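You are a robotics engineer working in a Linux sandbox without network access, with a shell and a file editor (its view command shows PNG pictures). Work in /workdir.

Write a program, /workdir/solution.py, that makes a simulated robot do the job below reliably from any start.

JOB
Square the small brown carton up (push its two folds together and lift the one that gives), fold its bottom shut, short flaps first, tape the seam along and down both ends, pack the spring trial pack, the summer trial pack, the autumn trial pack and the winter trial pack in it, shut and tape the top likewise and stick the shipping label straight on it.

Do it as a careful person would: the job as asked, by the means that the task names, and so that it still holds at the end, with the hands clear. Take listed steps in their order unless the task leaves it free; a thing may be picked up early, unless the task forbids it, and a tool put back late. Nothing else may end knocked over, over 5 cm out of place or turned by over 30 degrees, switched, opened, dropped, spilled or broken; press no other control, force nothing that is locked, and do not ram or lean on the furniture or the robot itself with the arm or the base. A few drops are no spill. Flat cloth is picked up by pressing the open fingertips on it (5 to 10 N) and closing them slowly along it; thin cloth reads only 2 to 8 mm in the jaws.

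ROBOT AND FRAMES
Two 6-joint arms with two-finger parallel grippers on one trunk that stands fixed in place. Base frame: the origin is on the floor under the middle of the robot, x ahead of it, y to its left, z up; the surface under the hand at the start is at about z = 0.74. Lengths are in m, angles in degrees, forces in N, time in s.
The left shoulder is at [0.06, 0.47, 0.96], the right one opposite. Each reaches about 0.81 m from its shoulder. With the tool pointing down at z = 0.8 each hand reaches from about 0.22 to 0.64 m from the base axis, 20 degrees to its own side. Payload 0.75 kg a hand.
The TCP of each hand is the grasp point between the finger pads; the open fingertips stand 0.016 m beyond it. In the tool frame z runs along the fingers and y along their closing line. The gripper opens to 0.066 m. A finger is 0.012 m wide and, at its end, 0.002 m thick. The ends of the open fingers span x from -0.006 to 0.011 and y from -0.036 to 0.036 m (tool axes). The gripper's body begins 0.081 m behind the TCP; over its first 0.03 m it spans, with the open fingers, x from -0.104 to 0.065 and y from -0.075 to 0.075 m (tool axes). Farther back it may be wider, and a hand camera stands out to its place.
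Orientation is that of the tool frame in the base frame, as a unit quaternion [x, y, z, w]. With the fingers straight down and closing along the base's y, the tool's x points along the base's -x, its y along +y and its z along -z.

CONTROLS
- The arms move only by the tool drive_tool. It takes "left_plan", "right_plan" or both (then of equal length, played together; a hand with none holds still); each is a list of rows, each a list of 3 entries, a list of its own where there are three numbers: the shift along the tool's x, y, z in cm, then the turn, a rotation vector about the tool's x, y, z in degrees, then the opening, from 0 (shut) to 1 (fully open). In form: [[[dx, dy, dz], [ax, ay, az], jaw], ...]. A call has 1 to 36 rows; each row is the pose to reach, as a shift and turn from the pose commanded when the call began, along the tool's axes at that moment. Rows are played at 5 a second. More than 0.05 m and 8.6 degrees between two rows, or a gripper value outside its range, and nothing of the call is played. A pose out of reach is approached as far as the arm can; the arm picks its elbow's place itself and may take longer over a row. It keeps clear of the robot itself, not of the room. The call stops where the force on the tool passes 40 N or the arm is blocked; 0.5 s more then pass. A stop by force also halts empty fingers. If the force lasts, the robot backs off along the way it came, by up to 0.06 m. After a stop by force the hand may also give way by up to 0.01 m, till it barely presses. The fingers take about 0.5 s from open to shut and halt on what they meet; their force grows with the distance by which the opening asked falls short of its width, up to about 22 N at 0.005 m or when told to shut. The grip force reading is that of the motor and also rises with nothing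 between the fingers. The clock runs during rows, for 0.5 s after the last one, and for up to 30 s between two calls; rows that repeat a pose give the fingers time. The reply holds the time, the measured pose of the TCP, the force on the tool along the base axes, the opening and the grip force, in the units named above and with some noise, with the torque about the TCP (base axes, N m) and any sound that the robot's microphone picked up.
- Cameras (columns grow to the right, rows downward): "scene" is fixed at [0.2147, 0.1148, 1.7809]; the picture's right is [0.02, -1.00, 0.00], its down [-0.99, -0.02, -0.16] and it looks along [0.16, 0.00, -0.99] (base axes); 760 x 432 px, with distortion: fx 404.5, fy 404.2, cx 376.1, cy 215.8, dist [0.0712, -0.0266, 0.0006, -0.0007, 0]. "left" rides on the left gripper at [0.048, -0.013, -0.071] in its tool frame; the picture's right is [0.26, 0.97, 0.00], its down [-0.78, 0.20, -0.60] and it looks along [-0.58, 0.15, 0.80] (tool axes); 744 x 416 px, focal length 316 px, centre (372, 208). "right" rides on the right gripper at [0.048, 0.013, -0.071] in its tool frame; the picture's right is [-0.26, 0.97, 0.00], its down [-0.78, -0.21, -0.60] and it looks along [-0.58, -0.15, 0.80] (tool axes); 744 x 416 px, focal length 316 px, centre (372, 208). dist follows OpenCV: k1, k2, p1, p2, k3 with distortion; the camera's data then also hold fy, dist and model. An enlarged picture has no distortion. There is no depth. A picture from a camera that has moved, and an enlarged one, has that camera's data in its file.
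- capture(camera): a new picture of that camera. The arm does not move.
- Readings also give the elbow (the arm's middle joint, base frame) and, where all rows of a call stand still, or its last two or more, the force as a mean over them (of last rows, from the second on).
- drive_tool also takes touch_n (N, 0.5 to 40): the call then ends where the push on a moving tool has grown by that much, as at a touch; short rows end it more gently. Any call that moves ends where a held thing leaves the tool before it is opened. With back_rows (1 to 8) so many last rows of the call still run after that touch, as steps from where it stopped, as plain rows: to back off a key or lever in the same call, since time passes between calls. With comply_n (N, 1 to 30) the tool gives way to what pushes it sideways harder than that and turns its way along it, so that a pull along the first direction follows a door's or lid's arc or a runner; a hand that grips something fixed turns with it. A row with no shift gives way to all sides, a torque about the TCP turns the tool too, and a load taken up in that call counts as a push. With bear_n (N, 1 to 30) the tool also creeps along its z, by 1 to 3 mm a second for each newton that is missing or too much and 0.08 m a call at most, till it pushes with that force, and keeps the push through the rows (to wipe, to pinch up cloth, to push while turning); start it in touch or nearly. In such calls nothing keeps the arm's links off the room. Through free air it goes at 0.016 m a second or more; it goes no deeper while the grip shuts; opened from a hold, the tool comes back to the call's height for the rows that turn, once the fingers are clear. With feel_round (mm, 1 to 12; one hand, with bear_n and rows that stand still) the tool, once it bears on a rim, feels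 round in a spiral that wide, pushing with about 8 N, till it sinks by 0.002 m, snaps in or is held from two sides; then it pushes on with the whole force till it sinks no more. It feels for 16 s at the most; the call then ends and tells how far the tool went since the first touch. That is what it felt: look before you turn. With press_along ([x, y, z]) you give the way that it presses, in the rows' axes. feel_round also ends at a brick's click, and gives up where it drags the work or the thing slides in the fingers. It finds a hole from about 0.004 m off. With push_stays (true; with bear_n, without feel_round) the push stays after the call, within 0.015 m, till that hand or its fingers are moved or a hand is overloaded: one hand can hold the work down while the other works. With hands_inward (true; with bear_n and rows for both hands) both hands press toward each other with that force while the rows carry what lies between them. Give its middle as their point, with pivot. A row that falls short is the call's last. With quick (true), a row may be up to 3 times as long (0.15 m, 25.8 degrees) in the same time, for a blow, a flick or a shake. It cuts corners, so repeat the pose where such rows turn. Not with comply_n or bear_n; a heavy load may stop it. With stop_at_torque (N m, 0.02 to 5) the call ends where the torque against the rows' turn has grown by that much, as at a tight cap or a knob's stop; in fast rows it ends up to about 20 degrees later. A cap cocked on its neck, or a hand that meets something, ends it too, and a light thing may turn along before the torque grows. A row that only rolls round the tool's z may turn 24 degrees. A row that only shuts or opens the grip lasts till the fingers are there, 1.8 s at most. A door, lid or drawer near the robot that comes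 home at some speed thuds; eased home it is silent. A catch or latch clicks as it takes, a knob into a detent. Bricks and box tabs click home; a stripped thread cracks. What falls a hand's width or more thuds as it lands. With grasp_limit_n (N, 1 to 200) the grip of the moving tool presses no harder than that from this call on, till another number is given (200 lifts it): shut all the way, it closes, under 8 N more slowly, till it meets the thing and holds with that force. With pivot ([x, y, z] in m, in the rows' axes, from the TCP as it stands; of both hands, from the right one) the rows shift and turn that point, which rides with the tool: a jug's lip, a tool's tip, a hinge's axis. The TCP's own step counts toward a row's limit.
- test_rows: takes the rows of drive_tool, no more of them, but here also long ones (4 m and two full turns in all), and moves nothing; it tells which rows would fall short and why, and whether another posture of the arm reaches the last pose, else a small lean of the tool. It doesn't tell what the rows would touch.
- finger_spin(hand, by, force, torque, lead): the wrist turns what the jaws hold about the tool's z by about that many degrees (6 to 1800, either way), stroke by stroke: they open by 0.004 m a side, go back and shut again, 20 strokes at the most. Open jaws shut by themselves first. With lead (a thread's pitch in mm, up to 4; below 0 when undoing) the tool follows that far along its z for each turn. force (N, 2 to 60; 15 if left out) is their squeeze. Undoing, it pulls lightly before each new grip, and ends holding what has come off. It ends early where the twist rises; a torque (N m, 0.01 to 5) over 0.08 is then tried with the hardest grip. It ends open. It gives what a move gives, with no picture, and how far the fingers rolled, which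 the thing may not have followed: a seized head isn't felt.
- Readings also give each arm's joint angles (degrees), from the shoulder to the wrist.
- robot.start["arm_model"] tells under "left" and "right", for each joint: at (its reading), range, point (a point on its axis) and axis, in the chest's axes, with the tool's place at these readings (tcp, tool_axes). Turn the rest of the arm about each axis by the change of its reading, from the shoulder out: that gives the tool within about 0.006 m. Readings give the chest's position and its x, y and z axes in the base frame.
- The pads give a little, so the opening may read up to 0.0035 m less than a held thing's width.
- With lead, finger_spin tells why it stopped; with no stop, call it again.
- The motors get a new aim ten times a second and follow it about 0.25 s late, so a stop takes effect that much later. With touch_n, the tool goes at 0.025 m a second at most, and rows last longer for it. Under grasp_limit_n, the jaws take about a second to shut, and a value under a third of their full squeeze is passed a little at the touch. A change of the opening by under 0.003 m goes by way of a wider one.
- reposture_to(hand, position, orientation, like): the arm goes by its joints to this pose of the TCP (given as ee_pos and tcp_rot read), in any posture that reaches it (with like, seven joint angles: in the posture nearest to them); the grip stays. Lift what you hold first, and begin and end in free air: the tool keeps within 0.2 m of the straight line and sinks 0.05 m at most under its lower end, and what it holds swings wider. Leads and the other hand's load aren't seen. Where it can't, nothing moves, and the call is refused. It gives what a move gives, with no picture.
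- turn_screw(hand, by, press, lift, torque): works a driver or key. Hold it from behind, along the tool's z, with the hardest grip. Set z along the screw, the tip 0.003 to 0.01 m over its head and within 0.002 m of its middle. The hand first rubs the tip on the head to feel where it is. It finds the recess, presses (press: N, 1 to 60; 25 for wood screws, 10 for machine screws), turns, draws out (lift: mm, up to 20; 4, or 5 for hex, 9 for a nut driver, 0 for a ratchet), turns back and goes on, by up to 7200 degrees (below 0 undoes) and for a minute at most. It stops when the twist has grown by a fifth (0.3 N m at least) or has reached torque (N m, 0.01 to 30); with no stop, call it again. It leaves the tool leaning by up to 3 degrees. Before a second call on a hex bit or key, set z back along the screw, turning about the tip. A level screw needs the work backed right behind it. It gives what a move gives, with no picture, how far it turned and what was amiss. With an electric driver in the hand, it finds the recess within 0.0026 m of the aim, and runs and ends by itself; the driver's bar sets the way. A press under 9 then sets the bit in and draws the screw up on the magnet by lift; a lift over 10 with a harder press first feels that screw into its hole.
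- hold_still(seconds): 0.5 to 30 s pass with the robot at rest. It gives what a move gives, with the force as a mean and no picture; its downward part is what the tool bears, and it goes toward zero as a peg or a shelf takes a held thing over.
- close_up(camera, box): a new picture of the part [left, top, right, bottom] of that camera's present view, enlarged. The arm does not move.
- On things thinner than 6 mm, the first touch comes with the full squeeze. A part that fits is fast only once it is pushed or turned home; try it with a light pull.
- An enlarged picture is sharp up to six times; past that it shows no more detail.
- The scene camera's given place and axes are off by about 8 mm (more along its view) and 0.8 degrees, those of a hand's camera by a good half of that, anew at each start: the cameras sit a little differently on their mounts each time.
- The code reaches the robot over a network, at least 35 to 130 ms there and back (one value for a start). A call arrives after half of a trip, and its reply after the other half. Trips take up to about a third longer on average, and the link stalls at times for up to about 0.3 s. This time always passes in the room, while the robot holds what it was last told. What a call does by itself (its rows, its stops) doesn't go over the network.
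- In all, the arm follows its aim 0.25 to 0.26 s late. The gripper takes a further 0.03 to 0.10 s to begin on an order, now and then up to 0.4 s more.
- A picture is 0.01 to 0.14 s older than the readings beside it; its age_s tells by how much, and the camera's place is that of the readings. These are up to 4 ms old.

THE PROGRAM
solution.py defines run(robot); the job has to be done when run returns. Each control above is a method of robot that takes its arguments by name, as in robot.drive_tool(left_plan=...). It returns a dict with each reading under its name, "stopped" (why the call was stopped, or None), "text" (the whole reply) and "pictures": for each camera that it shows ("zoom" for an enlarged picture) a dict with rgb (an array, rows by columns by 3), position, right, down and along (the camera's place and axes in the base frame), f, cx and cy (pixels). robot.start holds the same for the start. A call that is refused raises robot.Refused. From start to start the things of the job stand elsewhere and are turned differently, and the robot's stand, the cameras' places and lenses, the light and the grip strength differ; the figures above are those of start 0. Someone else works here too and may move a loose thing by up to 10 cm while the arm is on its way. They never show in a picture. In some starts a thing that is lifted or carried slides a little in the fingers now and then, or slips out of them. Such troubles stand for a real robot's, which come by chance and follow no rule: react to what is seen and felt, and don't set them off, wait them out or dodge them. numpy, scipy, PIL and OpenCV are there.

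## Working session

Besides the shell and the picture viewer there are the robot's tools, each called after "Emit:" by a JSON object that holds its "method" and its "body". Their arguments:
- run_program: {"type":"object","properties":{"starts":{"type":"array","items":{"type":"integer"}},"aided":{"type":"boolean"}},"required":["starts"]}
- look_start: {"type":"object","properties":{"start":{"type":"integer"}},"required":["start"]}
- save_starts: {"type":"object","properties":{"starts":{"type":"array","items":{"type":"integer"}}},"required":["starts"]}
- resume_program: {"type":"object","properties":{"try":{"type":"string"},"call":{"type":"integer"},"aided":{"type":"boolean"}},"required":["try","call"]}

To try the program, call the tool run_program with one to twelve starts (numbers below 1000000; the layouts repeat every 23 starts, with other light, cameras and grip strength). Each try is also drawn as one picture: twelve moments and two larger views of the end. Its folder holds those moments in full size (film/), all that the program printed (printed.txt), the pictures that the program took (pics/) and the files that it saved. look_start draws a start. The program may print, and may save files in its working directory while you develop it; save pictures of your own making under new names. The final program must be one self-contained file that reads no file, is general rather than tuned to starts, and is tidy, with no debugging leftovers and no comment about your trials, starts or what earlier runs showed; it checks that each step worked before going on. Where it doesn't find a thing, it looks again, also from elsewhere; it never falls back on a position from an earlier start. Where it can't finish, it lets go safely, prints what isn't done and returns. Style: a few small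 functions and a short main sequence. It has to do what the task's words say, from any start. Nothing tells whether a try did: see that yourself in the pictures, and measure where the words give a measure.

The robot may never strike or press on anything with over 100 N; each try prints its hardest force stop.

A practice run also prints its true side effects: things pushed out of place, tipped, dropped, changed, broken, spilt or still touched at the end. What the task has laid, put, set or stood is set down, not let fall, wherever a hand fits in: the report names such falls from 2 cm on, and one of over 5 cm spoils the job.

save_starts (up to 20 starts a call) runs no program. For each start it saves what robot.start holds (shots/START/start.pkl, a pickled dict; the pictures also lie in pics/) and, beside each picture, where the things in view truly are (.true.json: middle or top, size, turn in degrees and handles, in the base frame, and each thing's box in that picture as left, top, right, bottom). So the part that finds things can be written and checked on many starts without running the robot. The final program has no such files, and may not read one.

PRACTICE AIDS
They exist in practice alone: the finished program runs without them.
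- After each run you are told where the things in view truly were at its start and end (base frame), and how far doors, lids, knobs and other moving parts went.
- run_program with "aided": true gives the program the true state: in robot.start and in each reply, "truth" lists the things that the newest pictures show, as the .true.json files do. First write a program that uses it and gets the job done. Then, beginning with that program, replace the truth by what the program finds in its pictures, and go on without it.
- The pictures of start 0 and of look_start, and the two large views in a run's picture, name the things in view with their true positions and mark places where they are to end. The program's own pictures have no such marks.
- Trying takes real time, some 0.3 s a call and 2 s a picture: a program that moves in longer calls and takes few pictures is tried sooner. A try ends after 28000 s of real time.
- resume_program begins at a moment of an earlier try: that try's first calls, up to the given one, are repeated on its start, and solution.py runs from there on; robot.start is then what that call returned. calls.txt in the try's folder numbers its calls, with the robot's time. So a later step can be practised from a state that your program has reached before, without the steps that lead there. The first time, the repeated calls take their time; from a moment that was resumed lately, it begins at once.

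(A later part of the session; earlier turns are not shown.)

```bash
cd /workdir; for r in 234 238 243 244; do echo "## $r"; awk '/^== 8/{p=1} /^== 9/{p=0} p' runs/096_start$r/log.txt | grep -vE "box #.* folded" | cut -c1-175 | head -24; done; grep -h astride runs/096*/log.txt | tr -s ' ' | tr '\n' ' '
```

```text
## 234
== 8 taping the bottom call 227 t 411.2
    pressed #242 0.369 -0.140 -45 [90, 90, 90, 90] [-3  2 16] [ 2 -1 16] 
  box #247 shut 0.363 -0.140 -45 f[89 88] true [90, 89, 90, 90] w90 t90 err (-3 4 0.0) m0.97 0.6s
   astride 23 12
PRINT tape seam: the long flaps are not pressed flat
    pressed #270 0.367 -0.138 -42 [90, 90, 90, 90] [-5  6 18] [ 2 -1 16] 
  box #274 shut 0.361 -0.138 -42 f[89 89] true [90, 86, 90, 90] w89 t90 err (-3 4 0.3) m0.97 0.7s
   astride 29 13
PRINT tape seam: the long flaps are not pressed flat
    pressed #295 0.367 -0.139 -41 [90, 90, 90, 90] [-7  7 21] [ 1 -3 18] 
  box #299 shut 0.361 -0.139 -40 f[91 89] true [90, 86, 90, 90] w87 t90 err (-2 4 0.7) m0.97 0.5s
   astride 29 13
PRINT tape seam: the long flaps are not pressed flat
GAVE UP taping the bottom the long flaps are not pressed flat
## 238
== 8 taping the bottom call 209 t 372.9
    pressed #225 0.365 -0.138 -42 [90, 90, 90, 90] [-2 -1 15] [ 5  2 15] 
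  box #230 shut 0.369 -0.137 -42 f[81 92] true [90, 90, 90, 90] w89 t90 err (7 5 -0.5) m0.96 0.6s
   astride 15 11
  gun #232 0.650 -0.413 -3 err (11 2 0.8) m0.94 0.9s
  stays 0.83 [-0.0002  0.0032  1.7569]
  #240 drive_tool: stopped in row 2 (right hand): the force on the tool passed its limit at 44 N (the reading | 
PRINT tape seam: stopped in row 2 (right hand): the force on the tool passed its limit at 44 N (the readings are from after the stop); the commanded pose is now the measured o
    pressed #261 0.362 -0.137 -41 [90, 90, 90, 90] [-6  6 20] [ 1 -3 19] 
  box #265 shut 0.364 -0.137 -42 f[81 91] true [90, 88, 90, 90] w88 t90 err (7 5 -0.8) m0.96 0.6s
   astride 25 11
PRINT tape seam: the long flaps are not pressed flat
    pressed #288 0.362 -0.136 -41 [90, 90, 90, 90] [-5  8 16] [ 2 -1 18] 
  box #292 shut 0.365 -0.136 -42 f[81 91] true [90, 89, 90, 90] w88 t90 err (6 5 -0.8) m0.96 0.6s
   astride 26 11
PRINT tape seam: the long flaps are not pressed flat
GAVE UP taping the bottom the long flaps are not pressed flat
## 243
== 8 taping the bottom call 262 t 443.1
    pressed #277 0.372 -0.136 -42 [90, 90, 90, 90] [-5  4 17] [ 2 -1 15] 
  box #282 shut 0.373 -0.129 -44 f[89 93] true [90, 89, 90, 90] w87 t90 err (4 10 -1.9) m0.95 0.5s
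   astride 17 8
  gun #286 0.512 -0.474 13 err (-4 1 0.6) m0.98 1.5s
  stays 0.86 [0.0213 0.0079 0.9091]
  gun #293 0.512 -0.474 13 err (-3 2 0.5) m0.96 1.5s
  stays 0.86 [0.0207 0.0078 1.0355]
  gun #300 0.512 -0.475 12 err (-3 1 0.5) m0.98 1.5s
  stays 0.85 [0.0204 0.0091 1.2411]
  gun #307 0.512 -0.474 13 err (-3 2 0.7) m0.97 1.5s
  stays 0.86 [0.0209 0.0076 0.8736]
PRINT tape seam: the tape gun does not stay where it was seen
    pressed #331 0.365 -0.139 -39 [90, 90, 90, 90] [-6  6 19] [ 2 -1 16] 
  box #336 shut 0.366 -0.132 -40 f[87 93] true [90, 90, 90, 90] w87 t90 err (3 10 -1.1) m0.96 0.6s
   astride 21 8
PRINT tape seam: the long flaps are not pressed flat
    pressed #359 0.364 -0.140 -39 [90, 90, 90, 90] [-6  7 19] [ 1 -2 19] 
  box #364 shut 0.365 -0.133 -40 f[88 93] true [90, 89, 90, 90] w87 t90 err (3 10 -0.9) m0.96 0.6s
   astride 22 8
PRINT tape seam: the long flaps are not pressed flat
GAVE UP taping the bottom the long flaps are not pressed flat
## 244
== 8 taping the bottom call 210 t 389.6
    pressed #236 0.405 -0.136 -43 [90, 90, 90, 90] [-3  0 16] [ 4  1 18] 
  box #241 shut 0.404 -0.131 -42 f[82 90] true [90, 87, 90, 90] w90 t90 err (0 8 1.1) m0.95 0.6s
   astride 17 8
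  gun #243 0.556 -0.463 -6 err (8 9 1.1) m0.96 1.1s
  stays 0.9 [0.005  0.0013 0.5333]
  #248 drive_tool: stopped in row 1 (right hand): the force on the tool passed its limit at 47 N (the reading | 
PRINT tape seam: stopped in row 1 (right hand): the force on the tool passed its limit at 47 N (the readings are from after the stop); the commanded pose is now the measured o
    pressed #270 0.391 -0.141 -40 [90, 90, 90, 90] [-4  3 18] [ 3  0 15] 
  box #275 shut 0.388 -0.138 -39 f[87 91] true [90, 83, 90, 90] w89 t90 err (-1 7 1.1) m0.96 0.6s
   astride 31 8
PRINT tape seam: the long flaps are not pressed flat
    pressed #297 0.389 -0.143 -40 [90, 90, 90, 90] [-4  2 17] [ 4  1 15] 
  box #302 shut 0.387 -0.140 -39 f[87 89] true [90, 84, 90, 90] w89 t90 err (-0 7 1.3) m0.96 0.7s
   astride 31 8
PRINT tape seam: the long flaps are not pressed flat
GAVE UP taping the bottom the long flaps are not pressed flat
 astride 13 -2  astride 9 -4  astride 11 4  astride 7 2  astride 9 9  astride -3 8  astride -2 8  astride 5 6  astride 23 12  astride 29 13  astride 29 13  astride 13 15  astride 12 13  astride 15 11  astride 25 11  astride 26 11  astride 12 7  astride -3 7  astride -2 7  astride 17 8  astride 21 8  astride 22 8  astride 17 8  astride 31 8  astride 31 8  astride 10 6  astride 16 6 
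```

```bash
cd /workdir; wc -l src/*.py; cat src/core.py
```

```text
    60 src/aided.py
   205 src/core.py
   124 src/dev.py
    78 src/dev0.py
   497 src/eye.py
   858 src/job.py
   141 src/rig.py
    16 src/things.py
  1979 total
import re

import cv2
import numpy as np
from scipy.optimize import least_squares
from scipy.spatial.transform import Rotation

SIDES = ("left", "right")
TABLE = 0.74
TIP = 0.016                      # fingertips beyond the TCP
JAW = 0.066                      # widest opening
LIMITS = np.array([[-175, 175], [-104, 70], [2, 178], [-175, 175], [-105, 126], [-175, 175]], float)
UPPER, CRANK, FORE, HAND = 0.3059, 11.23, 0.3, 0.2
X, Y, Z = np.eye(3)
STIFF = np.radians([68, 320, 300, 120, 200, 1000])       # of the joints, in N m per degree
EASY = np.array([0, 0, 90, 0, 60, 0.0])


class Failed(Exception):
    """A step of the job cannot be done."""


class Stopped(Failed):
    """A move has ended early."""


class Slipped(Failed):
    """What a hand carried has left it."""


# ---------------------------------------------------------------- geometry

def unit(v):
    v = np.asarray(v, float)
    return v / np.linalg.norm(v)


def wrap(a, period=360.0):
    return (a + period / 2) % period - period / 2


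def sind(a):
    return np.sin(np.radians(a))


def cosd(a):
    return np.cos(np.radians(a))


def heading(v):
    return float(np.degrees(np.arctan2(v[1], v[0])))


def shift(*p):
    T = np.eye(4)
    T[:3, 3] = p[0] if len(p) == 1 else p
    return T


def turn(axis, angle, about=(0, 0, 0)):
    T = np.eye(4)
    T[:3, :3] = cv2.Rodrigues(unit(axis) * np.radians(angle))[0]
    T[:3, 3] = np.asarray(about, float) - T[:3, :3] @ about
    return T


def rotvec(T):
    return Rotation.from_matrix(T[:3, :3]).as_rotvec(degrees=True)


def twist(v):
    """Pose from a shift (m) and a rotation vector (degrees)."""
    T = shift(v[:3])
    T[:3, :3] = cv2.Rodrigues(np.radians(np.asarray(v[3:6], float)))[0]
    return T


def inv(T):
    return np.linalg.inv(T)


def apply(T, points):
    return np.asarray(points, float) @ T[:3, :3].T + T[:3, 3]


def tool(p, z, x=None, y=None):
    """Pose at p with its z axis along z and its x (or y) axis as near as may be to the one given."""
    z = unit(z)
    y = unit(np.cross(z, x)) if y is None else unit(np.cross(z, np.cross(y, z)))
    T = shift(p)
    T[:3, :3] = np.column_stack([np.cross(y, z), y, z])
    return T


def finger(p, toward, lean, roll=0.0):
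    """Fingertips at p, pointing down and leaning toward a heading; at no roll the hand's camera is underneath."""
    return shift(p) @ turn(Z, toward) @ turn(Y, 180 - lean) @ turn(Z, roll) @ shift(0, 0, -TIP)


def place(x, y, yaw=0.0, z=TABLE):
    return shift(x, y, z) @ turn(Z, yaw)


def numbers(T):
    return [T[0, 3], T[1, 3], heading(T[:3, 0])]


def lifted(T, height):
    return shift(0, 0, height) @ T


def close(A, B, distance, angle):
    return np.linalg.norm(A[:2, 3] - B[:2, 3]) < distance and abs(wrap(heading(A[:3, 0]) - heading(B[:3, 0]))) < angle


# -------------------------------------------------------------- kinematics

def mirror(side):
    return 1.0 if side == "right" else -1.0


def shoulder(side):
    return np.array([0.06, -0.47 * mirror(side), 0.96])


def links(side, q):
    """Frames of the elbow, the wrist and the TCP for joint angles q."""
    s = mirror(side)
    elbow = shift(shoulder(side)) @ turn(Z, s * q[0]) @ turn(Y, q[1]) @ shift(UPPER * sind(CRANK), 0, UPPER * cosd(CRANK))
    wrist = elbow @ turn(Y, q[2] - 90) @ shift(FORE, 0, 0) @ turn(X, s * q[3]) @ turn(Y, q[4])
    return elbow, wrist, wrist @ turn(X, s * q[5]) @ shift(HAND, 0, 0) @ turn(Y, 90)


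def joints(side, T, near):
    """Joint angles for the pose T that continue from the angles near; None if it is too far away."""
    s = mirror(side)
    w = T[:3, 3] - HAND * T[:3, 2] - shoulder(side)
    d = np.linalg.norm(w)
    if not 0.05 < d < UPPER + FORE - 0.002:
        return None
    yaw = heading(w)
    lean = heading([w[2], np.hypot(w[0], w[1])]) - np.degrees(np.arccos((UPPER**2 + d * d - FORE**2) / (2 * UPPER * d)))
    pitch = lean + 90 - np.degrees(np.arccos((UPPER**2 + FORE**2 - d * d) / (2 * UPPER * FORE)))
    M = turn(Y, -pitch) @ turn(Z, -yaw) @ T @ turn(Y, -90)
    a, b, c = heading([-M[2, 0], M[1, 0]]), np.degrees(np.arccos(np.clip(M[0, 0], -1, 1))), heading([M[0, 2], M[0, 1]])
    options = [np.array([s * yaw, lean - CRANK, pitch + 90 - lean + CRANK,
                         near[3] + wrap(s * a + k - near[3]), -b if k else b, near[5] + wrap(s * c + k - near[5])])
               for k in (0, 180)]
    return min(options, key=lambda q: np.abs(q - near).sum())


def posture(side, T, flipped=False):
    """Joint angles for the pose T with the wrist bent the usual way, or the other way."""
    q = joints(side, T, np.zeros(6))
    if q is not None and (q[4] < 0) != flipped:
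        q[3:] = wrap(q[3] + 180), -q[4], wrap(q[5] + 180)
    return q


def margin(q):
    """Degrees to the nearest joint limit."""
    return -99.0 if q is None else float(min((q - LIMITS[:, 0]).min(), (LIMITS[:, 1] - q).min()))


def yielding(side, q, force, point=(0, 0, 0)):
    """By how many degrees the soft joints have to be aimed off for a point of the tool to exert this force."""
    J = np.array([apply(links(side, q + d)[2], point) - apply(links(side, q)[2], point) for d in 0.01 * np.eye(6)]) / 0.01
    return np.degrees(J) @ force / STIFF


def give(side, q, force):
    """How far the aim has to lie beyond the TCP for the soft arm to exert this force."""
    return 100 * (links(side, q + yielding(side, q, force) / 100)[2] - links(side, q)[2])[:3, 3]


def biased(side, T, bias, near):
    """Where the tool is if the joints are turned by the bias from the angles that give the pose T."""
    q = joints(side, T, near)
    q = near if q is None else q
    return links(side, q + bias)[2] @ inv(links(side, q)[2]) @ T


def between(A, B, step, angle, count=None):
    """Poses from A (left out) to B: a straight line, the fingers swinging the shortest way while they roll."""
    axis = np.cross(A[:3, 2], B[:3, 2])
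    swing = heading([A[:3, 2] @ B[:3, 2], np.linalg.norm(axis)])
    axis = axis if swing > 1e-6 else X
    roll = heading((turn(axis, swing) @ A)[:3, :3].T @ B[:3, 0])
    n = count or int(max(1, np.ceil(np.linalg.norm(B[:3, 3] - A[:3, 3]) / step), np.ceil(np.hypot(swing, roll) / angle)))
    poses = []
    for t in np.arange(1, n + 1) / n:
        T = turn(axis, swing * t) @ A @ turn(Z, roll * t)
        T[:3, 3] = A[:3, 3] + t * (B[:3, 3] - A[:3, 3])
        poses.append(T)
    return poses


def follow(side, poses, q):
    """The least margin to the joint limits along the poses, and the joint angles at their end."""
    worst = 99.0
    for T in poses:
        p = joints(side, T, q)
        worst = min(worst, margin(p))
        q = q if p is None else p
    return worst, q
```

```bash
cd /workdir; cat src/things.py; cat src/rig.py
```

```text
# ------------------------------------------------------------------ things

LENGTH, WIDTH, HEIGHT, FLAP, BOARD = 0.22, 0.15, 0.101, 0.075, 0.0035
HINGE = (0.1118, 0.0768)               # from the carton's middle to the hinges of its short and its long flaps
UPRIGHT, UPSIDE_DOWN = HEIGHT + 0.004, HEIGHT + FLAP + 0.001       # heights of the upper hinges, where the carton's frame is
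OPEN, FOLDED, SHUT = "open", "folded", "shut"
PACKS = ("spring", "summer", "autumn", "winter")
PACK = np.array([0.052, 0.09, 0.04])
LABEL = (0.114, 0.076)
FEEDER = np.array([0.145, 0.125, 0.075])
BODY = np.array([[x, y * side, z] for side in (-1, 0, 1) for x, y, z in (                # corners of the gripper's body
    (0.015, 0.075, -0.068), (-0.015, 0.075, -0.068), (0.068, 0.03, -0.065), (0.045, 0.03, -0.05), (-0.104, 0.02, -0.09), (-0.06, 0.02, -0.09))])
HANDLE, ROLLER = np.array([-0.078, -0.024, 0]), np.array([0.106, -0.06, 0])     # from the middle of the gun's roll
GUN_WEIGHT = 5.0


# ------------------------------------------------------------------ motion

def lowest(T):
    """Height of the lowest point of a hand."""
    return apply(T, np.vstack([BODY, TIP * Z]))[:, 2].min()


class Rig:
    """The robot, moved by true poses in the base frame."""

    def __init__(self, robot):
        self.robot, self.last, self.load = robot, robot.start, None
        self.bias = {s: np.zeros(6) for s in SIDES}       # true joint angles less their readings
        self.rest = {s: finger([0.27, -0.43 * mirror(s), 1.02], 0, 10) for s in SIDES}
        self.sent = {s: self.reading(s) for s in SIDES}
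        self.jaw = {s: float(np.clip(round(self.width(s) / JAW, 1), 0, 1)) for s in SIDES}

    @property
    def aim(self):
        return {s: self.true(s, T) for s, T in self.sent.items()}

    def true(self, side, T):
        return biased(side, T, self.bias[side], self.angles(side))

    def reading(self, side):
        T = shift(self.last[side + "_ee_pos"])
        T[:3, :3] = Rotation.from_quat(self.last[side + "_tcp_rot"]).as_matrix()
        return T

    def pose(self, side):
        return self.true(side, self.reading(side))

    def angles(self, side):
        return np.delete(np.array(self.last[side + "_joint angles"], float), 2)

    def width(self, side):
        return self.last[side + "_gripper_width"]

    def force(self, side):
        return np.array(self.last[side + "_ft_force"])

    def legs(self, side, ways, step, angle):
        """Start, end, number of rows and opening for each of the ways: a pose, an opening, both, or None to wait."""
        A, jaw, q, legs = self.sent[side], self.jaw[side], self.angles(side), []
        for way in ways:
            B, jaw = way if isinstance(way, tuple) else (None, jaw if way is None else way) if np.ndim(way) == 0 else (way, jaw)
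            if B is not None:
                worst, q = follow(side, between(A, B, 0.03, 7), q); self.warn(side, worst, B, q)
            B = A if B is None else biased(side, B, -self.bias[side], q)
            legs.append((A, B, len(between(A, B, step, angle)), jaw))
            A = B
        return legs

    def warn(self, *a):
        pass

    def move(self, left=None, right=None, step=0.03, angle=7.0, **options):
        """Take one or both hands through their ways, in step with each other. Returns False if stopped early."""
        plans = {s: w if isinstance(w, list) else [w] for s, w in zip(SIDES, (left, right)) if w is not None}
        count = max(len(w) for w in plans.values())
        legs = {s: self.legs(s, w + [None] * (count - len(w)), step, angle) for s, w in plans.items()}
        rows = {s: [] for s in plans}
        for k in range(count):
            n = max(legs[s][k][2] for s in plans)
            for s in plans:
                A, B, _, jaw = legs[s][k]
                rows[s] += [(T, jaw) for T in between(A, B, step, angle, n)]
        total = len(next(iter(rows.values())))
        size = int(np.ceil(total / np.ceil(total / 36)))
        return all(self.play({s: r[k:k + size] for s, r in rows.items()}, options) for k in range(0, total, size))

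    def go(self, side, *ways, **options):
        return self.move(**{side: list(ways)}, **options)

    def glide(self, jaw=None, rate=8.0, **goals):
        """Go through free air to a goal (pose, joint angles) for one or both hands, turning all joints evenly."""
        starts = {s: joints(s, self.aim[s], self.angles(s)) for s in goals}
        starts = {s: self.angles(s) if q is None else q for s, q in starts.items()}
        if any(margin(q) < 0 for _, q in goals.values()):
            raise Failed("a pose is out of reach")
        count = max(np.abs(q - starts[s]).max() / rate for s, (_, q) in goals.items())
        for _ in range(2):
            count, paths = int(count + 1), {}
            for s, (T, q) in goals.items():
                path = [links(s, p)[2] for p in np.linspace(starts[s], q, count + 1)]
                paths[s] = [lifted(P, max(0, min(lowest(path[0]), lowest(T)) - lowest(P))) for P in path[:-1]] + [T]
            count *= max([1] + [len(between(A, B, 0.0042, 0.79)) / 10 for path in paths.values() for A, B in zip(path, path[1:])])
        self.move(**{s: [(T, self.jaw[s] if jaw is None else jaw) for T in path[1:]] for s, path in paths.items()}, step=0.045, angle=8.3)

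    def fly(self, left=None, right=None, jaw=None):
        self.glide(jaw, **{s: (T, posture(s, T)) for s, T in zip(SIDES, (left, right)) if T is not None})

    def play(self, rows, options):
        plans = {}
        for s, r in rows.items():
            steps = [(inv(self.sent[s]) @ T, jaw) for T, jaw in r]
            plans[s + "_plan"] = [[(100 * D[:3, 3]).tolist(), rotvec(D).tolist(), float(jaw)] for D, jaw in steps]
        self.last = self.robot.drive_tool(**plans, **options)
        text, why = self.last["text"], self.last["stopped"]
        stopped, before = "out of reach" in text or why, self.aim
        for s, r in rows.items():
            self.sent[s], self.jaw[s] = self.reached(s, r) if stopped else r[-1]
        if stopped and "row's line" not in text:
            self.sent.update({s: self.reading(s) for s in (SIDES if why else rows)})
        short = np.array(re.findall(r"row (\d+): [^;]*; short by ([\d.]+) m and ([\d.]+) degrees", text), float).reshape(-1, 3)
        if why and "held thing left" in why:
            if self.load and "(%s hand" % self.load[0] in why:
                load, self.load = self.load[1], None
                raise Slipped(load + " has slipped out of the fingers")
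            return self.resume(rows, int(re.search(r"row (\d+)", why).group(1)) - 1, before, options)
        if len(short) and not why and (short[:, 1:] < [0.012, 7]).all() and short[0, 0] > (len(r) > 1):
            return short[0, 0] == len(r) or self.resume(rows, int(short[0, 0]), {}, options)
        if stopped and not options.get("touch_n"):
            raise Stopped(why or "a pose is out of reach")
        return not stopped

    def resume(self, rows, done, others, options):
        rest = {s: [(self.true(s, T), jaw) for T, jaw in r[done:] or r[-1:]] for s, r in rows.items()}
        return self.move(**{**others, **rest}, **options)

    def reached(self, side, rows):
        """The point of the rows' path nearest to where the tool stopped."""
        now, A, near = self.reading(side), self.sent[side], []
        for B, jaw in rows:
            near += [(T, jaw) for T in [A] + between(A, B, 0.001, 0.5)]
            A = B
        return min(near, key=lambda r: np.linalg.norm(r[0][:3, 3] - now[:3, 3]) + 0.002 * np.linalg.norm(rotvec(inv(r[0]) @ now)))

    def look(self, camera, box=None):
        if box is None:
            return self.robot.capture(camera=camera)["pictures"][camera]
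        return self.robot.close_up(camera=camera, box=box)["pictures"]["zoom"]

    def repose(self, side, T, q):
        """Go to a pose by the joints, ending in the posture nearest to the joint angles q."""
        T = biased(side, T, -self.bias[side], q)
        self.last = self.robot.reposture_to(hand=side, position=T[:3, 3].tolist(), like=np.insert(q, 2, 0).tolist(),
                                            orientation=Rotation.from_matrix(T[:3, :3]).as_quat().tolist())
        self.sent[side] = T
```

```bash
cd /workdir; sed -n 1,430p src/job.py
```

```text
# ------------------------------------------------------------ shared moves

OPENING = (0.405, -0.06, -93, 0.13)    # x, y, heading and least distance from the table's edge: for the flat carton,
FOLDING = (0.34, 0.005, -86, 0.07)     # for work on its flaps, for packing
PACKING = (0.335, 0.04, -86, 0.065)
TAPING = (0.38, -0.13, -44, 0.11)      # and along its seam


def site(eye, x, y, yaw, room):
    return place(max(x, eye.edge + room), y, yaw)


def inward(side):
    """Heading, in the carton's frame, from a hand's own end of the carton to its middle."""
    return 90 + 90 * mirror(side)


def both(rig, pose, *ways, **options):
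    """Move both hands alike; pose(side, *way) gives a hand's pose and opening for each of the ways."""
    rig.move(**{s: [pose(s, *way) for way in ways] for s in SIDES}, **options)


def feel(rig, side, way, force=6):
    """Move until something is touched; False if nothing is."""
    return not rig.go(side, shift(way) @ rig.aim[side], step=0.004, touch_n=force)


def bear(rig, force, tries=7, **ways):
    """Push on with one or both hands, each along its own way, until they read this force; returns what was added to the aims."""
    start = dict(rig.aim)
    for _ in range(tries):
        missing = {s: min(10, force + rig.force(s) @ way) for s, way in ways.items()}
        missing = {s: m for s, m in missing.items() if not -5 < m < 2.5}
        if not missing:
            break
        rig.move(**{s: pushing(rig, s, rig.aim[s], 0.7 * m * ways[s]) for s, m in missing.items()}, step=0.006)
    return {s: shift(rig.aim[s][:3, 3] - start[s][:3, 3]) for s in ways}


def pushing(rig, side, T, force):
    """Where to aim for a hand that is held at T to exert this force."""
    return shift(give(side, rig.angles(side), force)) @ T


def settle(rig, side, T, tolerance=0.002):
    """Bring the measured pose to T by aiming off; returns that offset, which also holds for poses nearby."""
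    for _ in range(4):
        error = T[:3, 3] - rig.pose(side)[:3, 3]
        twisted = rotvec(T @ inv(rig.pose(side)))
        if np.linalg.norm(error) < tolerance and np.linalg.norm(twisted) < 2.5:
            break
        A = twist([0, 0, 0, *(0.7 * twisted)]) @ rig.aim[side]
        A[:3, 3] = rig.aim[side][:3, 3] + 0.9 * error
        rig.go(side, A)
    return rig.aim[side] @ inv(T)


def park(rig, *sides):
    rig.fly(**{s: rig.rest[s] for s in sides or SIDES}, jaw=1.0)


def let_go(rig):
    """Set down what is carried, ease the fingers open, draw both hands back and park them."""
    if rig.load:
        side, rig.load = rig.load[0], None
        feel(rig, side, (TABLE - rig.pose(side)[2, 3]) * Z, 8)
    back = {s: rig.pose(s) @ shift(0, 0, -0.05) for s in SIDES}
    for ways in ({s: (rig.pose(s), min(1.0, rig.width(s) / JAW + 0.25)) for s in SIDES}, back,
                 {s: lifted(T, max(0.0, 1.03 - T[2, 3])) for s, T in back.items()}):
        try:
            rig.move(**ways, step=0.012)
        except Stopped:
            continue
    for s in SIDES:
        rig.repose(s, rig.rest[s], posture(s, rig.rest[s]))
    park(rig)


def persist(rig, eye, step, *arguments, tries=3):
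    """Do a step; where it goes wrong, let go and start it afresh from what is then seen."""
    for left in reversed(range(tries)):
        try:
            return step(rig, eye, *arguments)
        except (Failed, rig.robot.Refused) as trouble:
            print("%s: %s" % (step.__name__.replace("_", " "), trouble))
            let_go(rig)
            if not left:
                raise


def approach(rig, find, T, above, jaw=1.0):
    """Bring both hands to above(side, T) and look again, following the thing if it has been moved."""
    for _ in range(4):
        rig.fly(**{s: above(s, T) for s in SIDES}, jaw=jaw)
        T, before = find(), T
        if close(T, before, 0.015, 6):
            return T
    raise Failed("the carton does not stay where it was seen")


def get_bearings(rig, eye):
    eye.choose_rest()
    park(rig)
    eye.calibrate(eye.show("left") + eye.show("right"))
    eye.find_edge()
    for s in SIDES:
        eye.trim_wrist(s)


# ------------------------------------------------------------------- packs

def outline(P, size, n=5):
    """Points all over the footprint of a thing."""
    grid = np.linspace(-0.5, 0.5, n)
    return apply(P, [[a * size[0], b * size[1], 0] for a in grid for b in grid])


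def gap(P, size, points):
    """Least distance from the points to a block that stands at P."""
    p = apply(inv(P), points) - [0, 0, size[2] / 2]
    return np.linalg.norm(np.maximum(np.abs(p) - np.array(size) / 2, 0), axis=1).min()


def strain(T, others=()):
    """How hard a pose is for the left arm: zero in the middle of its range and well clear of other things."""
    q, body = posture("left", T), apply(T, BODY)
    room = min([body[:, 2].min() - TABLE] + [gap(P, size, body) for P, size in others])
    if margin(q) < 2 or room < 0.004:
        return np.inf
    return max(0, 45 - q[2]) + max(0, 25 - margin(q)) + max(0, 20 - q[4]) + 0.03 * abs(q[5]) + max(0, 30 - 1500 * room)


def easiest(P, grips, others=()):
    """Of grips (cost, pose in the pack's frame), the pose that suits the arm best, and what it costs in all."""
    best = None, np.inf
    for cost, grip in sorted(grips, key=lambda g: g[0]):
        if cost < best[1]:
            cost += max(strain(P @ grip, others), strain(lifted(P @ grip @ shift(0, 0, -0.075), 0.05)))
            best = (grip, cost) if cost < best[1] else best
    return best


def any_grips(size):
    return [(0.4 * abs(lean) + 1.5 * abs(tilt) + 300 * abs(off),
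             turn(Z, way) @ shift(off, 0, size[2] - 0.004) @ turn(X, tilt) @ turn(Y, 180 - lean))
            for way in (90, -90) for lean in range(-49, 50, 7) for tilt in (0, -6, 6, -11, 11, -16, 16) for off in (0, -0.022, 0.022)]


def packing_grips(size):
    """Upright and off the pack's middle, so that the gripper's body fits between the carton's short flaps."""
    return [(0, turn(Z, way) @ shift(0.022, 0, size[2]) @ turn(Y, 180)) for way in (90, -90)]


def take_pack(rig, eye, name, grips, others, found=None):
    """Lift a pack with the left hand; returns its size and the grip."""
    def over(P, back):
        return P @ grip @ shift(0, 0, -back)

    for _ in range(4):
        P, size = found or eye.pack(name)
        grip = easiest(P, grips(size), others)[0]
        if grip is None:
            raise Failed("the %s pack is out of reach" % name)
        rig.fly(lifted(over(P, 0.075), 0.05), jaw=1.0)
        rig.go("left", over(P, 0.075))
        if eye.pack_stays(name, P, size):
            break
        rig.go("left", lifted(rig.aim["left"], 0.05))
        park(rig, "left")
        found = None
    else:
        raise Failed("the %s pack does not stay where it was seen" % name)
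    settle(rig, "left", over(P, 0.04))
    if feel(rig, "left", 0.04 * over(P, 0)[:3, 2], 14):
        raise Failed("a finger has come down on the %s pack" % name)
    rig.go("left", 0.0)
    if abs(rig.width("left") - size[0]) > 0.008:
        raise Failed("the %s pack is not between the fingers" % name)
    rig.load = "left", "the %s pack" % name
    rig.go("left", lifted(over(P, 0), 0.03), lifted(over(P, 0.06), 0.07), step=0.015)
    return size, grip


def free_spot(eye, others, later, size, grip):
    """A place on the left of the table with room for the fingers, from where the pack can be packed."""
    points = np.vstack([outline(P, s) for P, s in others])

    def room(P):
        x, y, _ = outline(P, size, 2).T
        return min(gap(P, size + [0.035, 0, 0], points), x.min() - eye.edge, 0.485 - y.max(), y.min() - 0.185)

    def worth(P):
        return 2000 * min(room(P), 0.025) - strain(P @ grip, others) - easiest(P, packing_grips(size), later)[1]

    spots = [place(x, y, yaw) for x in np.arange(0.27, 0.6, 0.02) for y in np.arange(0.22, 0.46, 0.02) for yaw in range(-180, 180, 30)]
    return max(sorted(spots, key=room)[-300:], key=worth)


def open_carton(B):
    """The room that the open carton takes."""
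    return place(*numbers(B)), np.array([LENGTH + 0.03, WIDTH + 0.03, UPRIGHT + FLAP + 0.01])


def set_aside(rig, eye, name):
    """Move a pack that lies where the carton needs room, or that cannot be packed from where it lies."""
    (P, size), others = eye.pack(name), eye.obstacles(name)
    later = others + [open_carton(site(eye, *PACKING))]
    if outline(P, size, 2)[:, 1].min() > 0.18 and easiest(P, packing_grips(size), later)[1] < 45:
        return
    size, grip = take_pack(rig, eye, name, any_grips, others, (P, size))
    grip = tool(grip[:3, 3], grip[:3, 2] * [0, 1, 1], y=X * np.sign(grip[0, 1]))
    T = free_spot(eye, others, later, size, grip) @ grip
    rig.fly(lifted(T, 0.12))
    rig.go("left", lifted(T, 0.02), step=0.02)
    settle(rig, "left", lifted(T, 0.02), 0.004)
    feel(rig, "left", -0.03 * Z)
    rig.load = None
    rig.go("left", 1.0)
    rig.go("left", lifted(rig.aim["left"], 0.1), step=0.025)
    park(rig, "left")


def spread_flap(rig, eye):
    """Bend the far long flap outward, while the other hand holds the near one, so that the gripper fits in."""
    def at(side, B, out, z):
        return B @ finger([0, -mirror(side) * (HINGE[1] + out), z], inward(side), 25 if side == "right" else 38, 180)

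    def pull(angle, force):
        far = at("left", B, JAW / 2 + 0.055 * sind(angle), 0.055 * cosd(angle))
        rig.move(pushing(rig, "left", far, force * B[:3, :3] @ [0, cosd(angle), -sind(angle)]),
                 pushing(rig, "right", at("right", B, JAW / 2, 0.028), -force * B[:3, 1]), step=0.008)
        far, near = (apply(inv(B) @ rig.pose(s), TIP * Z) for s in SIDES)
        return heading([far[2], far[1] - near[1] - JAW - WIDTH])

    B, (_, far) = eye.box(OPEN)
    if far < -12:
        return
    B, angle = approach(rig, lambda: eye.box(OPEN)[0], B, lambda s, B: at(s, B, 0, 0.14)), 0
    rig.move([at("left", B, 0, 0.09), at("left", B, 0, 0.055)], [at("right", B, 0, 0.09), at("right", B, 0, 0.028)], step=0.015)
    for force in (4, 5, 6, 7.5, 9, 11):
        angle = pull(np.clip(angle + 24, 15, 52), force); log("   pull", force, round(angle), rig.force("left").round(), rig.force("right").round())
        if angle > 46:
            break
    rig.move([at("left", B, *w) for w in ((0.055, 0.048), (0.025, 0.055), (0.025, 0.12))],
             [at("right", B, *w) for w in ((0.028, 0.028), (0, 0.03), (0, 0.12))], step=0.012)
    park(rig)
    if eye.box(OPEN)[1][1] > -10:
        raise Failed("the long flap has not stayed open")


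def put_in(rig, eye, name):
    """Set a pack on the lower of the two piles at the carton's ends."""
    piles = {end: sum(height for e, height in eye.packed.values() if e == end) for end in (1, -1)}
    end, B = min(piles, key=piles.get), eye.box(OPEN)[0]
    size, _ = take_pack(rig, eye, name, packing_grips, eye.obstacles(name) + [open_carton(B)])
    low, eye.packed[name] = 0.004 - HEIGHT + piles[end] + size[2], (end, size[2])

    def at(u, z):
        v, lean = np.interp(z, [-0.047, 0.013], [0.002, 0.014]), np.interp(z, [0.06, 0.14], [0, 14])
        return B @ shift(0, v, z) @ turn([0.5, -1, 0], lean) @ turn(Z, 90 + 90 * end) @ shift(0.022 - u, 0, 0) @ turn(Y, 180)

    rig.go("left", lifted(rig.aim["left"], 0.09), step=0.025)
    rig.fly(at(0.035, 0.15))
    off = settle(rig, "left", at(0.035, 0.135), 0.003)
    rig.go("left", off @ at(0.035, low + 0.09), off @ at(0.035, low + 0.055), step=0.018)
    rig.go("left", off @ at(0.058, low + 0.048), off @ at(0.058, low + 0.02), off @ at(0.058, low), None, step=0.01)
    rig.load = None
    rig.go("left", 1.0)
    rig.go("left", off @ at(0.056, low + 0.03), off @ at(0.04, low + 0.06), off @ at(0.04, 0.14), step=0.02)
    park(rig, "left")


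def pack(rig, eye, name):
    if name in eye.packed and eye.in_carton(name):
        return
    eye.packed.pop(name, None)
    put_in(rig, eye, name)
    if not eye.in_carton(name):
        raise Failed("the %s pack is not in the carton" % name)


# --------------------------------------------------- squaring the carton up

def drag_flat(rig, eye):
    """Press on the flat carton with both hands and slide it to where it is opened."""
    goal = site(eye, *OPENING)
    for _ in range(5):
        C = eye.tube(changed=True)[0]
        if close(C, goal, 0.02, 6):
            return C
        by = wrap(heading(goal[:3, 0]) - heading(C[:3, 0]))
        by = np.clip(1.1 * by + np.clip(by, -4, 4), -56, 56)                  # the soft arms fall short

        def at(side, C, t, z):
            a, b = apply(C, [0.075, 0, 0.012]), apply(goal, [0.075, 0, 0.012])
            toward, span = 90 * mirror(side) + by * (t - 0.5), np.interp(np.linalg.norm(a - shoulder(side)), [0.75, 0.83], [0.1, 0.16])
            p = a + t * (b - a) + [-span * cosd(toward), -span * sind(toward), z]
            return finger(p, 50 * mirror(side), np.interp(np.linalg.norm(p - shoulder(side)), [0.62, 0.73], [25, 47]))

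        C = approach(rig, lambda: eye.tube()[0], C, lambda s, C: at(s, C, 0, 0.1), 0.0)
        both(rig, at, (C, 0, 0.008))
        off = bear(rig, 15, left=-Z, right=-Z)
        both(rig, lambda s, t: off[s] @ at(s, C, t, 0.008), *[(t,) for t in np.linspace(0, 1, 7)], (1,), step=0.012)
        both(rig, at, (C, 1, 0.1))
        park(rig)
    raise Failed("the flat carton has not followed the hands")


def fingertip(rig, side):
    """Where the outer fingertip of a hand at a fold is read to be."""
    return apply(rig.pose(side), [0, -mirror(side) * rig.width(side) / 2, TIP])


def table_level(rig, *sides):
    """Touch the table; returns the height above it that is then read for the fingertips."""
    bear(rig, 12, **{s: -Z for s in sides})
    level = {s: fingertip(rig, s)[2] - TABLE for s in sides}
    if max(level.values()) > 0.015:
        raise Failed("the table is not under the fingers")
    return level


def close_in(rig, pose, heights, along):
    """Slant down and inward in short steps, so that no joint sticks, until both fingertips meet the folds at these heights.

    Returns the heights and the distance from the folds that were then aimed at."""
    aims = {s: z + 0.003 for s, z in heights.items()}
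    rig.move(**{s: [pose(s, 0.03, z + 0.016), pose(s, 0.042, z + 0.014), pose(s, 0.034, z)] for s, z in aims.items()}, step=0.012)
    for out in (0.028, 0.022, 0.016, *np.arange(0.01, -0.024, -0.005)):
        errors = {s: TABLE + z - fingertip(rig, s)[2] for s, z in heights.items()}
        aims = {s: np.clip(z + np.clip(0.7 * errors[s], -0.005, 0.0015), heights[s] - 0.01, heights[s] + 0.006) for s, z in aims.items()}
        rig.move(**{s: pose(s, out, z) for s, z in aims.items()}); log("   in %.3f" % out, *[np.round([1000 * (aims[s] - heights[s]), 1000 * (fingertip(rig, s)[2] - TABLE - heights[s]), rig.force(s) @ along], 1) for s in SIDES], np.linalg.norm(fingertip(rig, "left") - fingertip(rig, "right")).round(4))
        if out < 0.012 and (rig.force("right") - rig.force("left")) @ along > 11:
            return aims, out
    raise Failed("a finger has slipped over its fold")


def push_folds(rig, eye):
    """Push the two folds together and lift the right one, which gives; the carton then stays a little open."""
    def pad(C, out, z, lean=30, rolled=0.0):
        """The left hand's outer finger at the left fold; rolling takes the other finger out of the wall's way."""
        T = finger([-LENGTH / 2 - out - 0.005 * rolled, 0, z], -20 * rolled, lean, 80 * rolled - 90)
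        return C @ T @ shift(0, -JAW / 2, 0), 1.0

    def lift(C, out, z, angle=0):
        p = [LENGTH / 2 + WIDTH * cosd(angle) + out, 0, WIDTH * sind(angle) - 0.0003 * angle + z]
        return C @ finger(p, 180, np.interp(angle, [28, 50], [8, 25]), 90), 0.0

    def beside(side, C, out, z):
        return (pad if side == "left" else lift)(C, out, z)

    def squeeze(*ways):
        """Each way is the angle, the force and the left hand's attitude; returns how far apart the folds then are."""
        plans = {"left": [], "right": []}
        for angle, force, *attitude in ways:
            D = C @ shift(WIDTH / 2 * (1 - cosd(min(angle, 42))), 0, 0)
            down = 5 if attitude else 0.2 * force
            for s, (T, jaw), F in (("left", pad(D, 0, aims["left"], *attitude), force * C[:3, 0] - down * Z),
                                   ("right", lift(D, 0, aims["right"], angle), -force * C[:3, 0])):
                plans[s].append((pushing(rig, s, off[s] @ T, F), jaw))
        rig.move(**plans, step=0.007, angle=6)
        return np.linalg.norm(fingertip(rig, "left") - fingertip(rig, "right"))

    C = approach(rig, lambda: eye.tube()[0], drag_flat(rig, eye), lambda s, C: beside(s, C, 0.024, 0.1)[0], 0.0)
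    both(rig, beside, (C, 0.024, 0.008))
    level = table_level(rig, *SIDES); log(level)
    for height in (0.004, 0.005, 0.003):                  # the fold gives only if it is pushed between its two layers
        heights = {"left": level["left"] + height, "right": level["right"] + 0.0045}
        aims, out = close_in(rig, lambda s, out, z: beside(s, C, out, z), heights, C[:3, 0])
        off = {s: shift(mirror(s) * (out + 0.012) * C[:3, 0]) for s in SIDES}
        squeeze((0, 14))
        off = {s: T @ off[s] for s, T in bear(rig, 19, 2, left=C[:3, 0] - 0.2 * Z, right=-C[:3, 0]).items()}; log("h", fingertip(rig, "left")[2] - TABLE - level["left"], *[off[s][:3, 3] for s in SIDES]); eye.note(0)
        if (rig.force("right") - rig.force("left")) @ C[:3, 0] < 24:
            raise Failed("a finger has slipped over its fold")
        flat = np.linalg.norm(fingertip(rig, "left") - fingertip(rig, "right"))
        now = squeeze((10, 14), (21, 14)); log("span", flat, flat - now); eye.note(21)
        if now < flat - 0.002:
            break
        squeeze((10, 10), (0, 4), (0, -8))
    else:
        raise Failed("the fold has not given")
    force = 7
    for ways in ([(22, 30 - 7 * t, t) for t in np.linspace(0, 1, 6)], [(32, 23, 1)], [(44, 25, 1)], [(56, 31, 1)], [(68, 36, 1)], [(80, 38, 1)]):
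        squeeze(*[(angle, force, *attitude) for angle, *attitude in ways]); eye.note(ways[0][0]); log("      force", round(force, 1))
        force += 0.7 * (6 + 70 / ways[0][0] - rig.force("right") @ C[:3, 0])
    squeeze((60, force - 5, 36, 1), (42, force - 7, 33, 1))
    C = C @ shift(0.019, 0, 0)
    rig.move([pad(C, out, z, 30, 1) for out, z in ((0.01, 0.005), (0.03, 0.02), (0.04, 0.11))],
             [lift(C, *way) for way in ((0.008, 0, 28), (0.035, 0.006, 22), (0.035, 0.09, 22))], step=0.015)
    park(rig)


def overbend(rig, eye, C, start):
    """Raise the right fold between the open fingers and, bearing down on it, swing the carton well past square."""
    def brace(C, out, z):
        return C @ finger([-LENGTH / 2 - out, 0, z], -10, 38, -60), 0.0

    def astride(C, angle, drop, out=0.0):
        steep = max(angle, 60)
        u = LENGTH / 2 + WIDTH * cosd(angle) - min(drop, 0.027) * cosd(steep) / sind(steep)
        return C @ finger([u + out, 0, max(0.025, WIDTH * sind(angle) - drop)], 180, 30, 90) @ shift(0, JAW / 2, 0)

    def beside(side, C, z):
        return brace(C, 0.016, z) if side == "left" else (astride(C, start, 0.038 - z, 0.035), 1.0)

    def swing(force, *ways):
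        rig.go("right", *[pushing(rig, "right", off @ astride(C, *way), -force * C[:3, 0]) for way in ways], step=0.008)

    C, off = approach(rig, lambda: eye.tube()[0], C, lambda s, C: beside(s, C, 0.1)[0]), np.eye(4)
    both(rig, beside, (C, 0.008))
    table_level(rig, "left")
    C = C @ shift(-0.012, 0, 0)
    swing(7, *[(angle, 0.017) for angle in (start, 35, 48, 60) if angle >= start])
    for _ in range(8):
        u, _, z = apply(inv(C), fingertip(rig, "right")) - apply(inv(C), fingertip(rig, "left"))
        angle = heading([u - LENGTH, z]); eye.note(round(angle))
        if angle > 84:
            break
        off = shift((rig.aim["right"][:3, 3] - astride(C, angle, 0.017)[:3, 3]) * [1, 1, 0])
        swing(0, (min(angle + 12, 91), 0.017))
    else:
        raise Failed("the walls do not come upright")
    swing(0, (88, 0.03))
    off = bear(rig, 19, right=-Z)["right"] @ shift(off[:3, 3] / 2); eye.note(90)
    top = fingertip(rig, "right")[2]
    rig.go("left", brace(C, 0.04, 0.015), brace(C, 0.11, 0.11), step=0.015); eye.note(91)
    for angle in (104, 116, 124, 131, 137, 143):          # the walls stop dead at 135 degrees
        swing(0, (angle - 4, 0.03), (angle, 0.03)); eye.note(angle); log("    sunk", top - fingertip(rig, "right")[2])
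```

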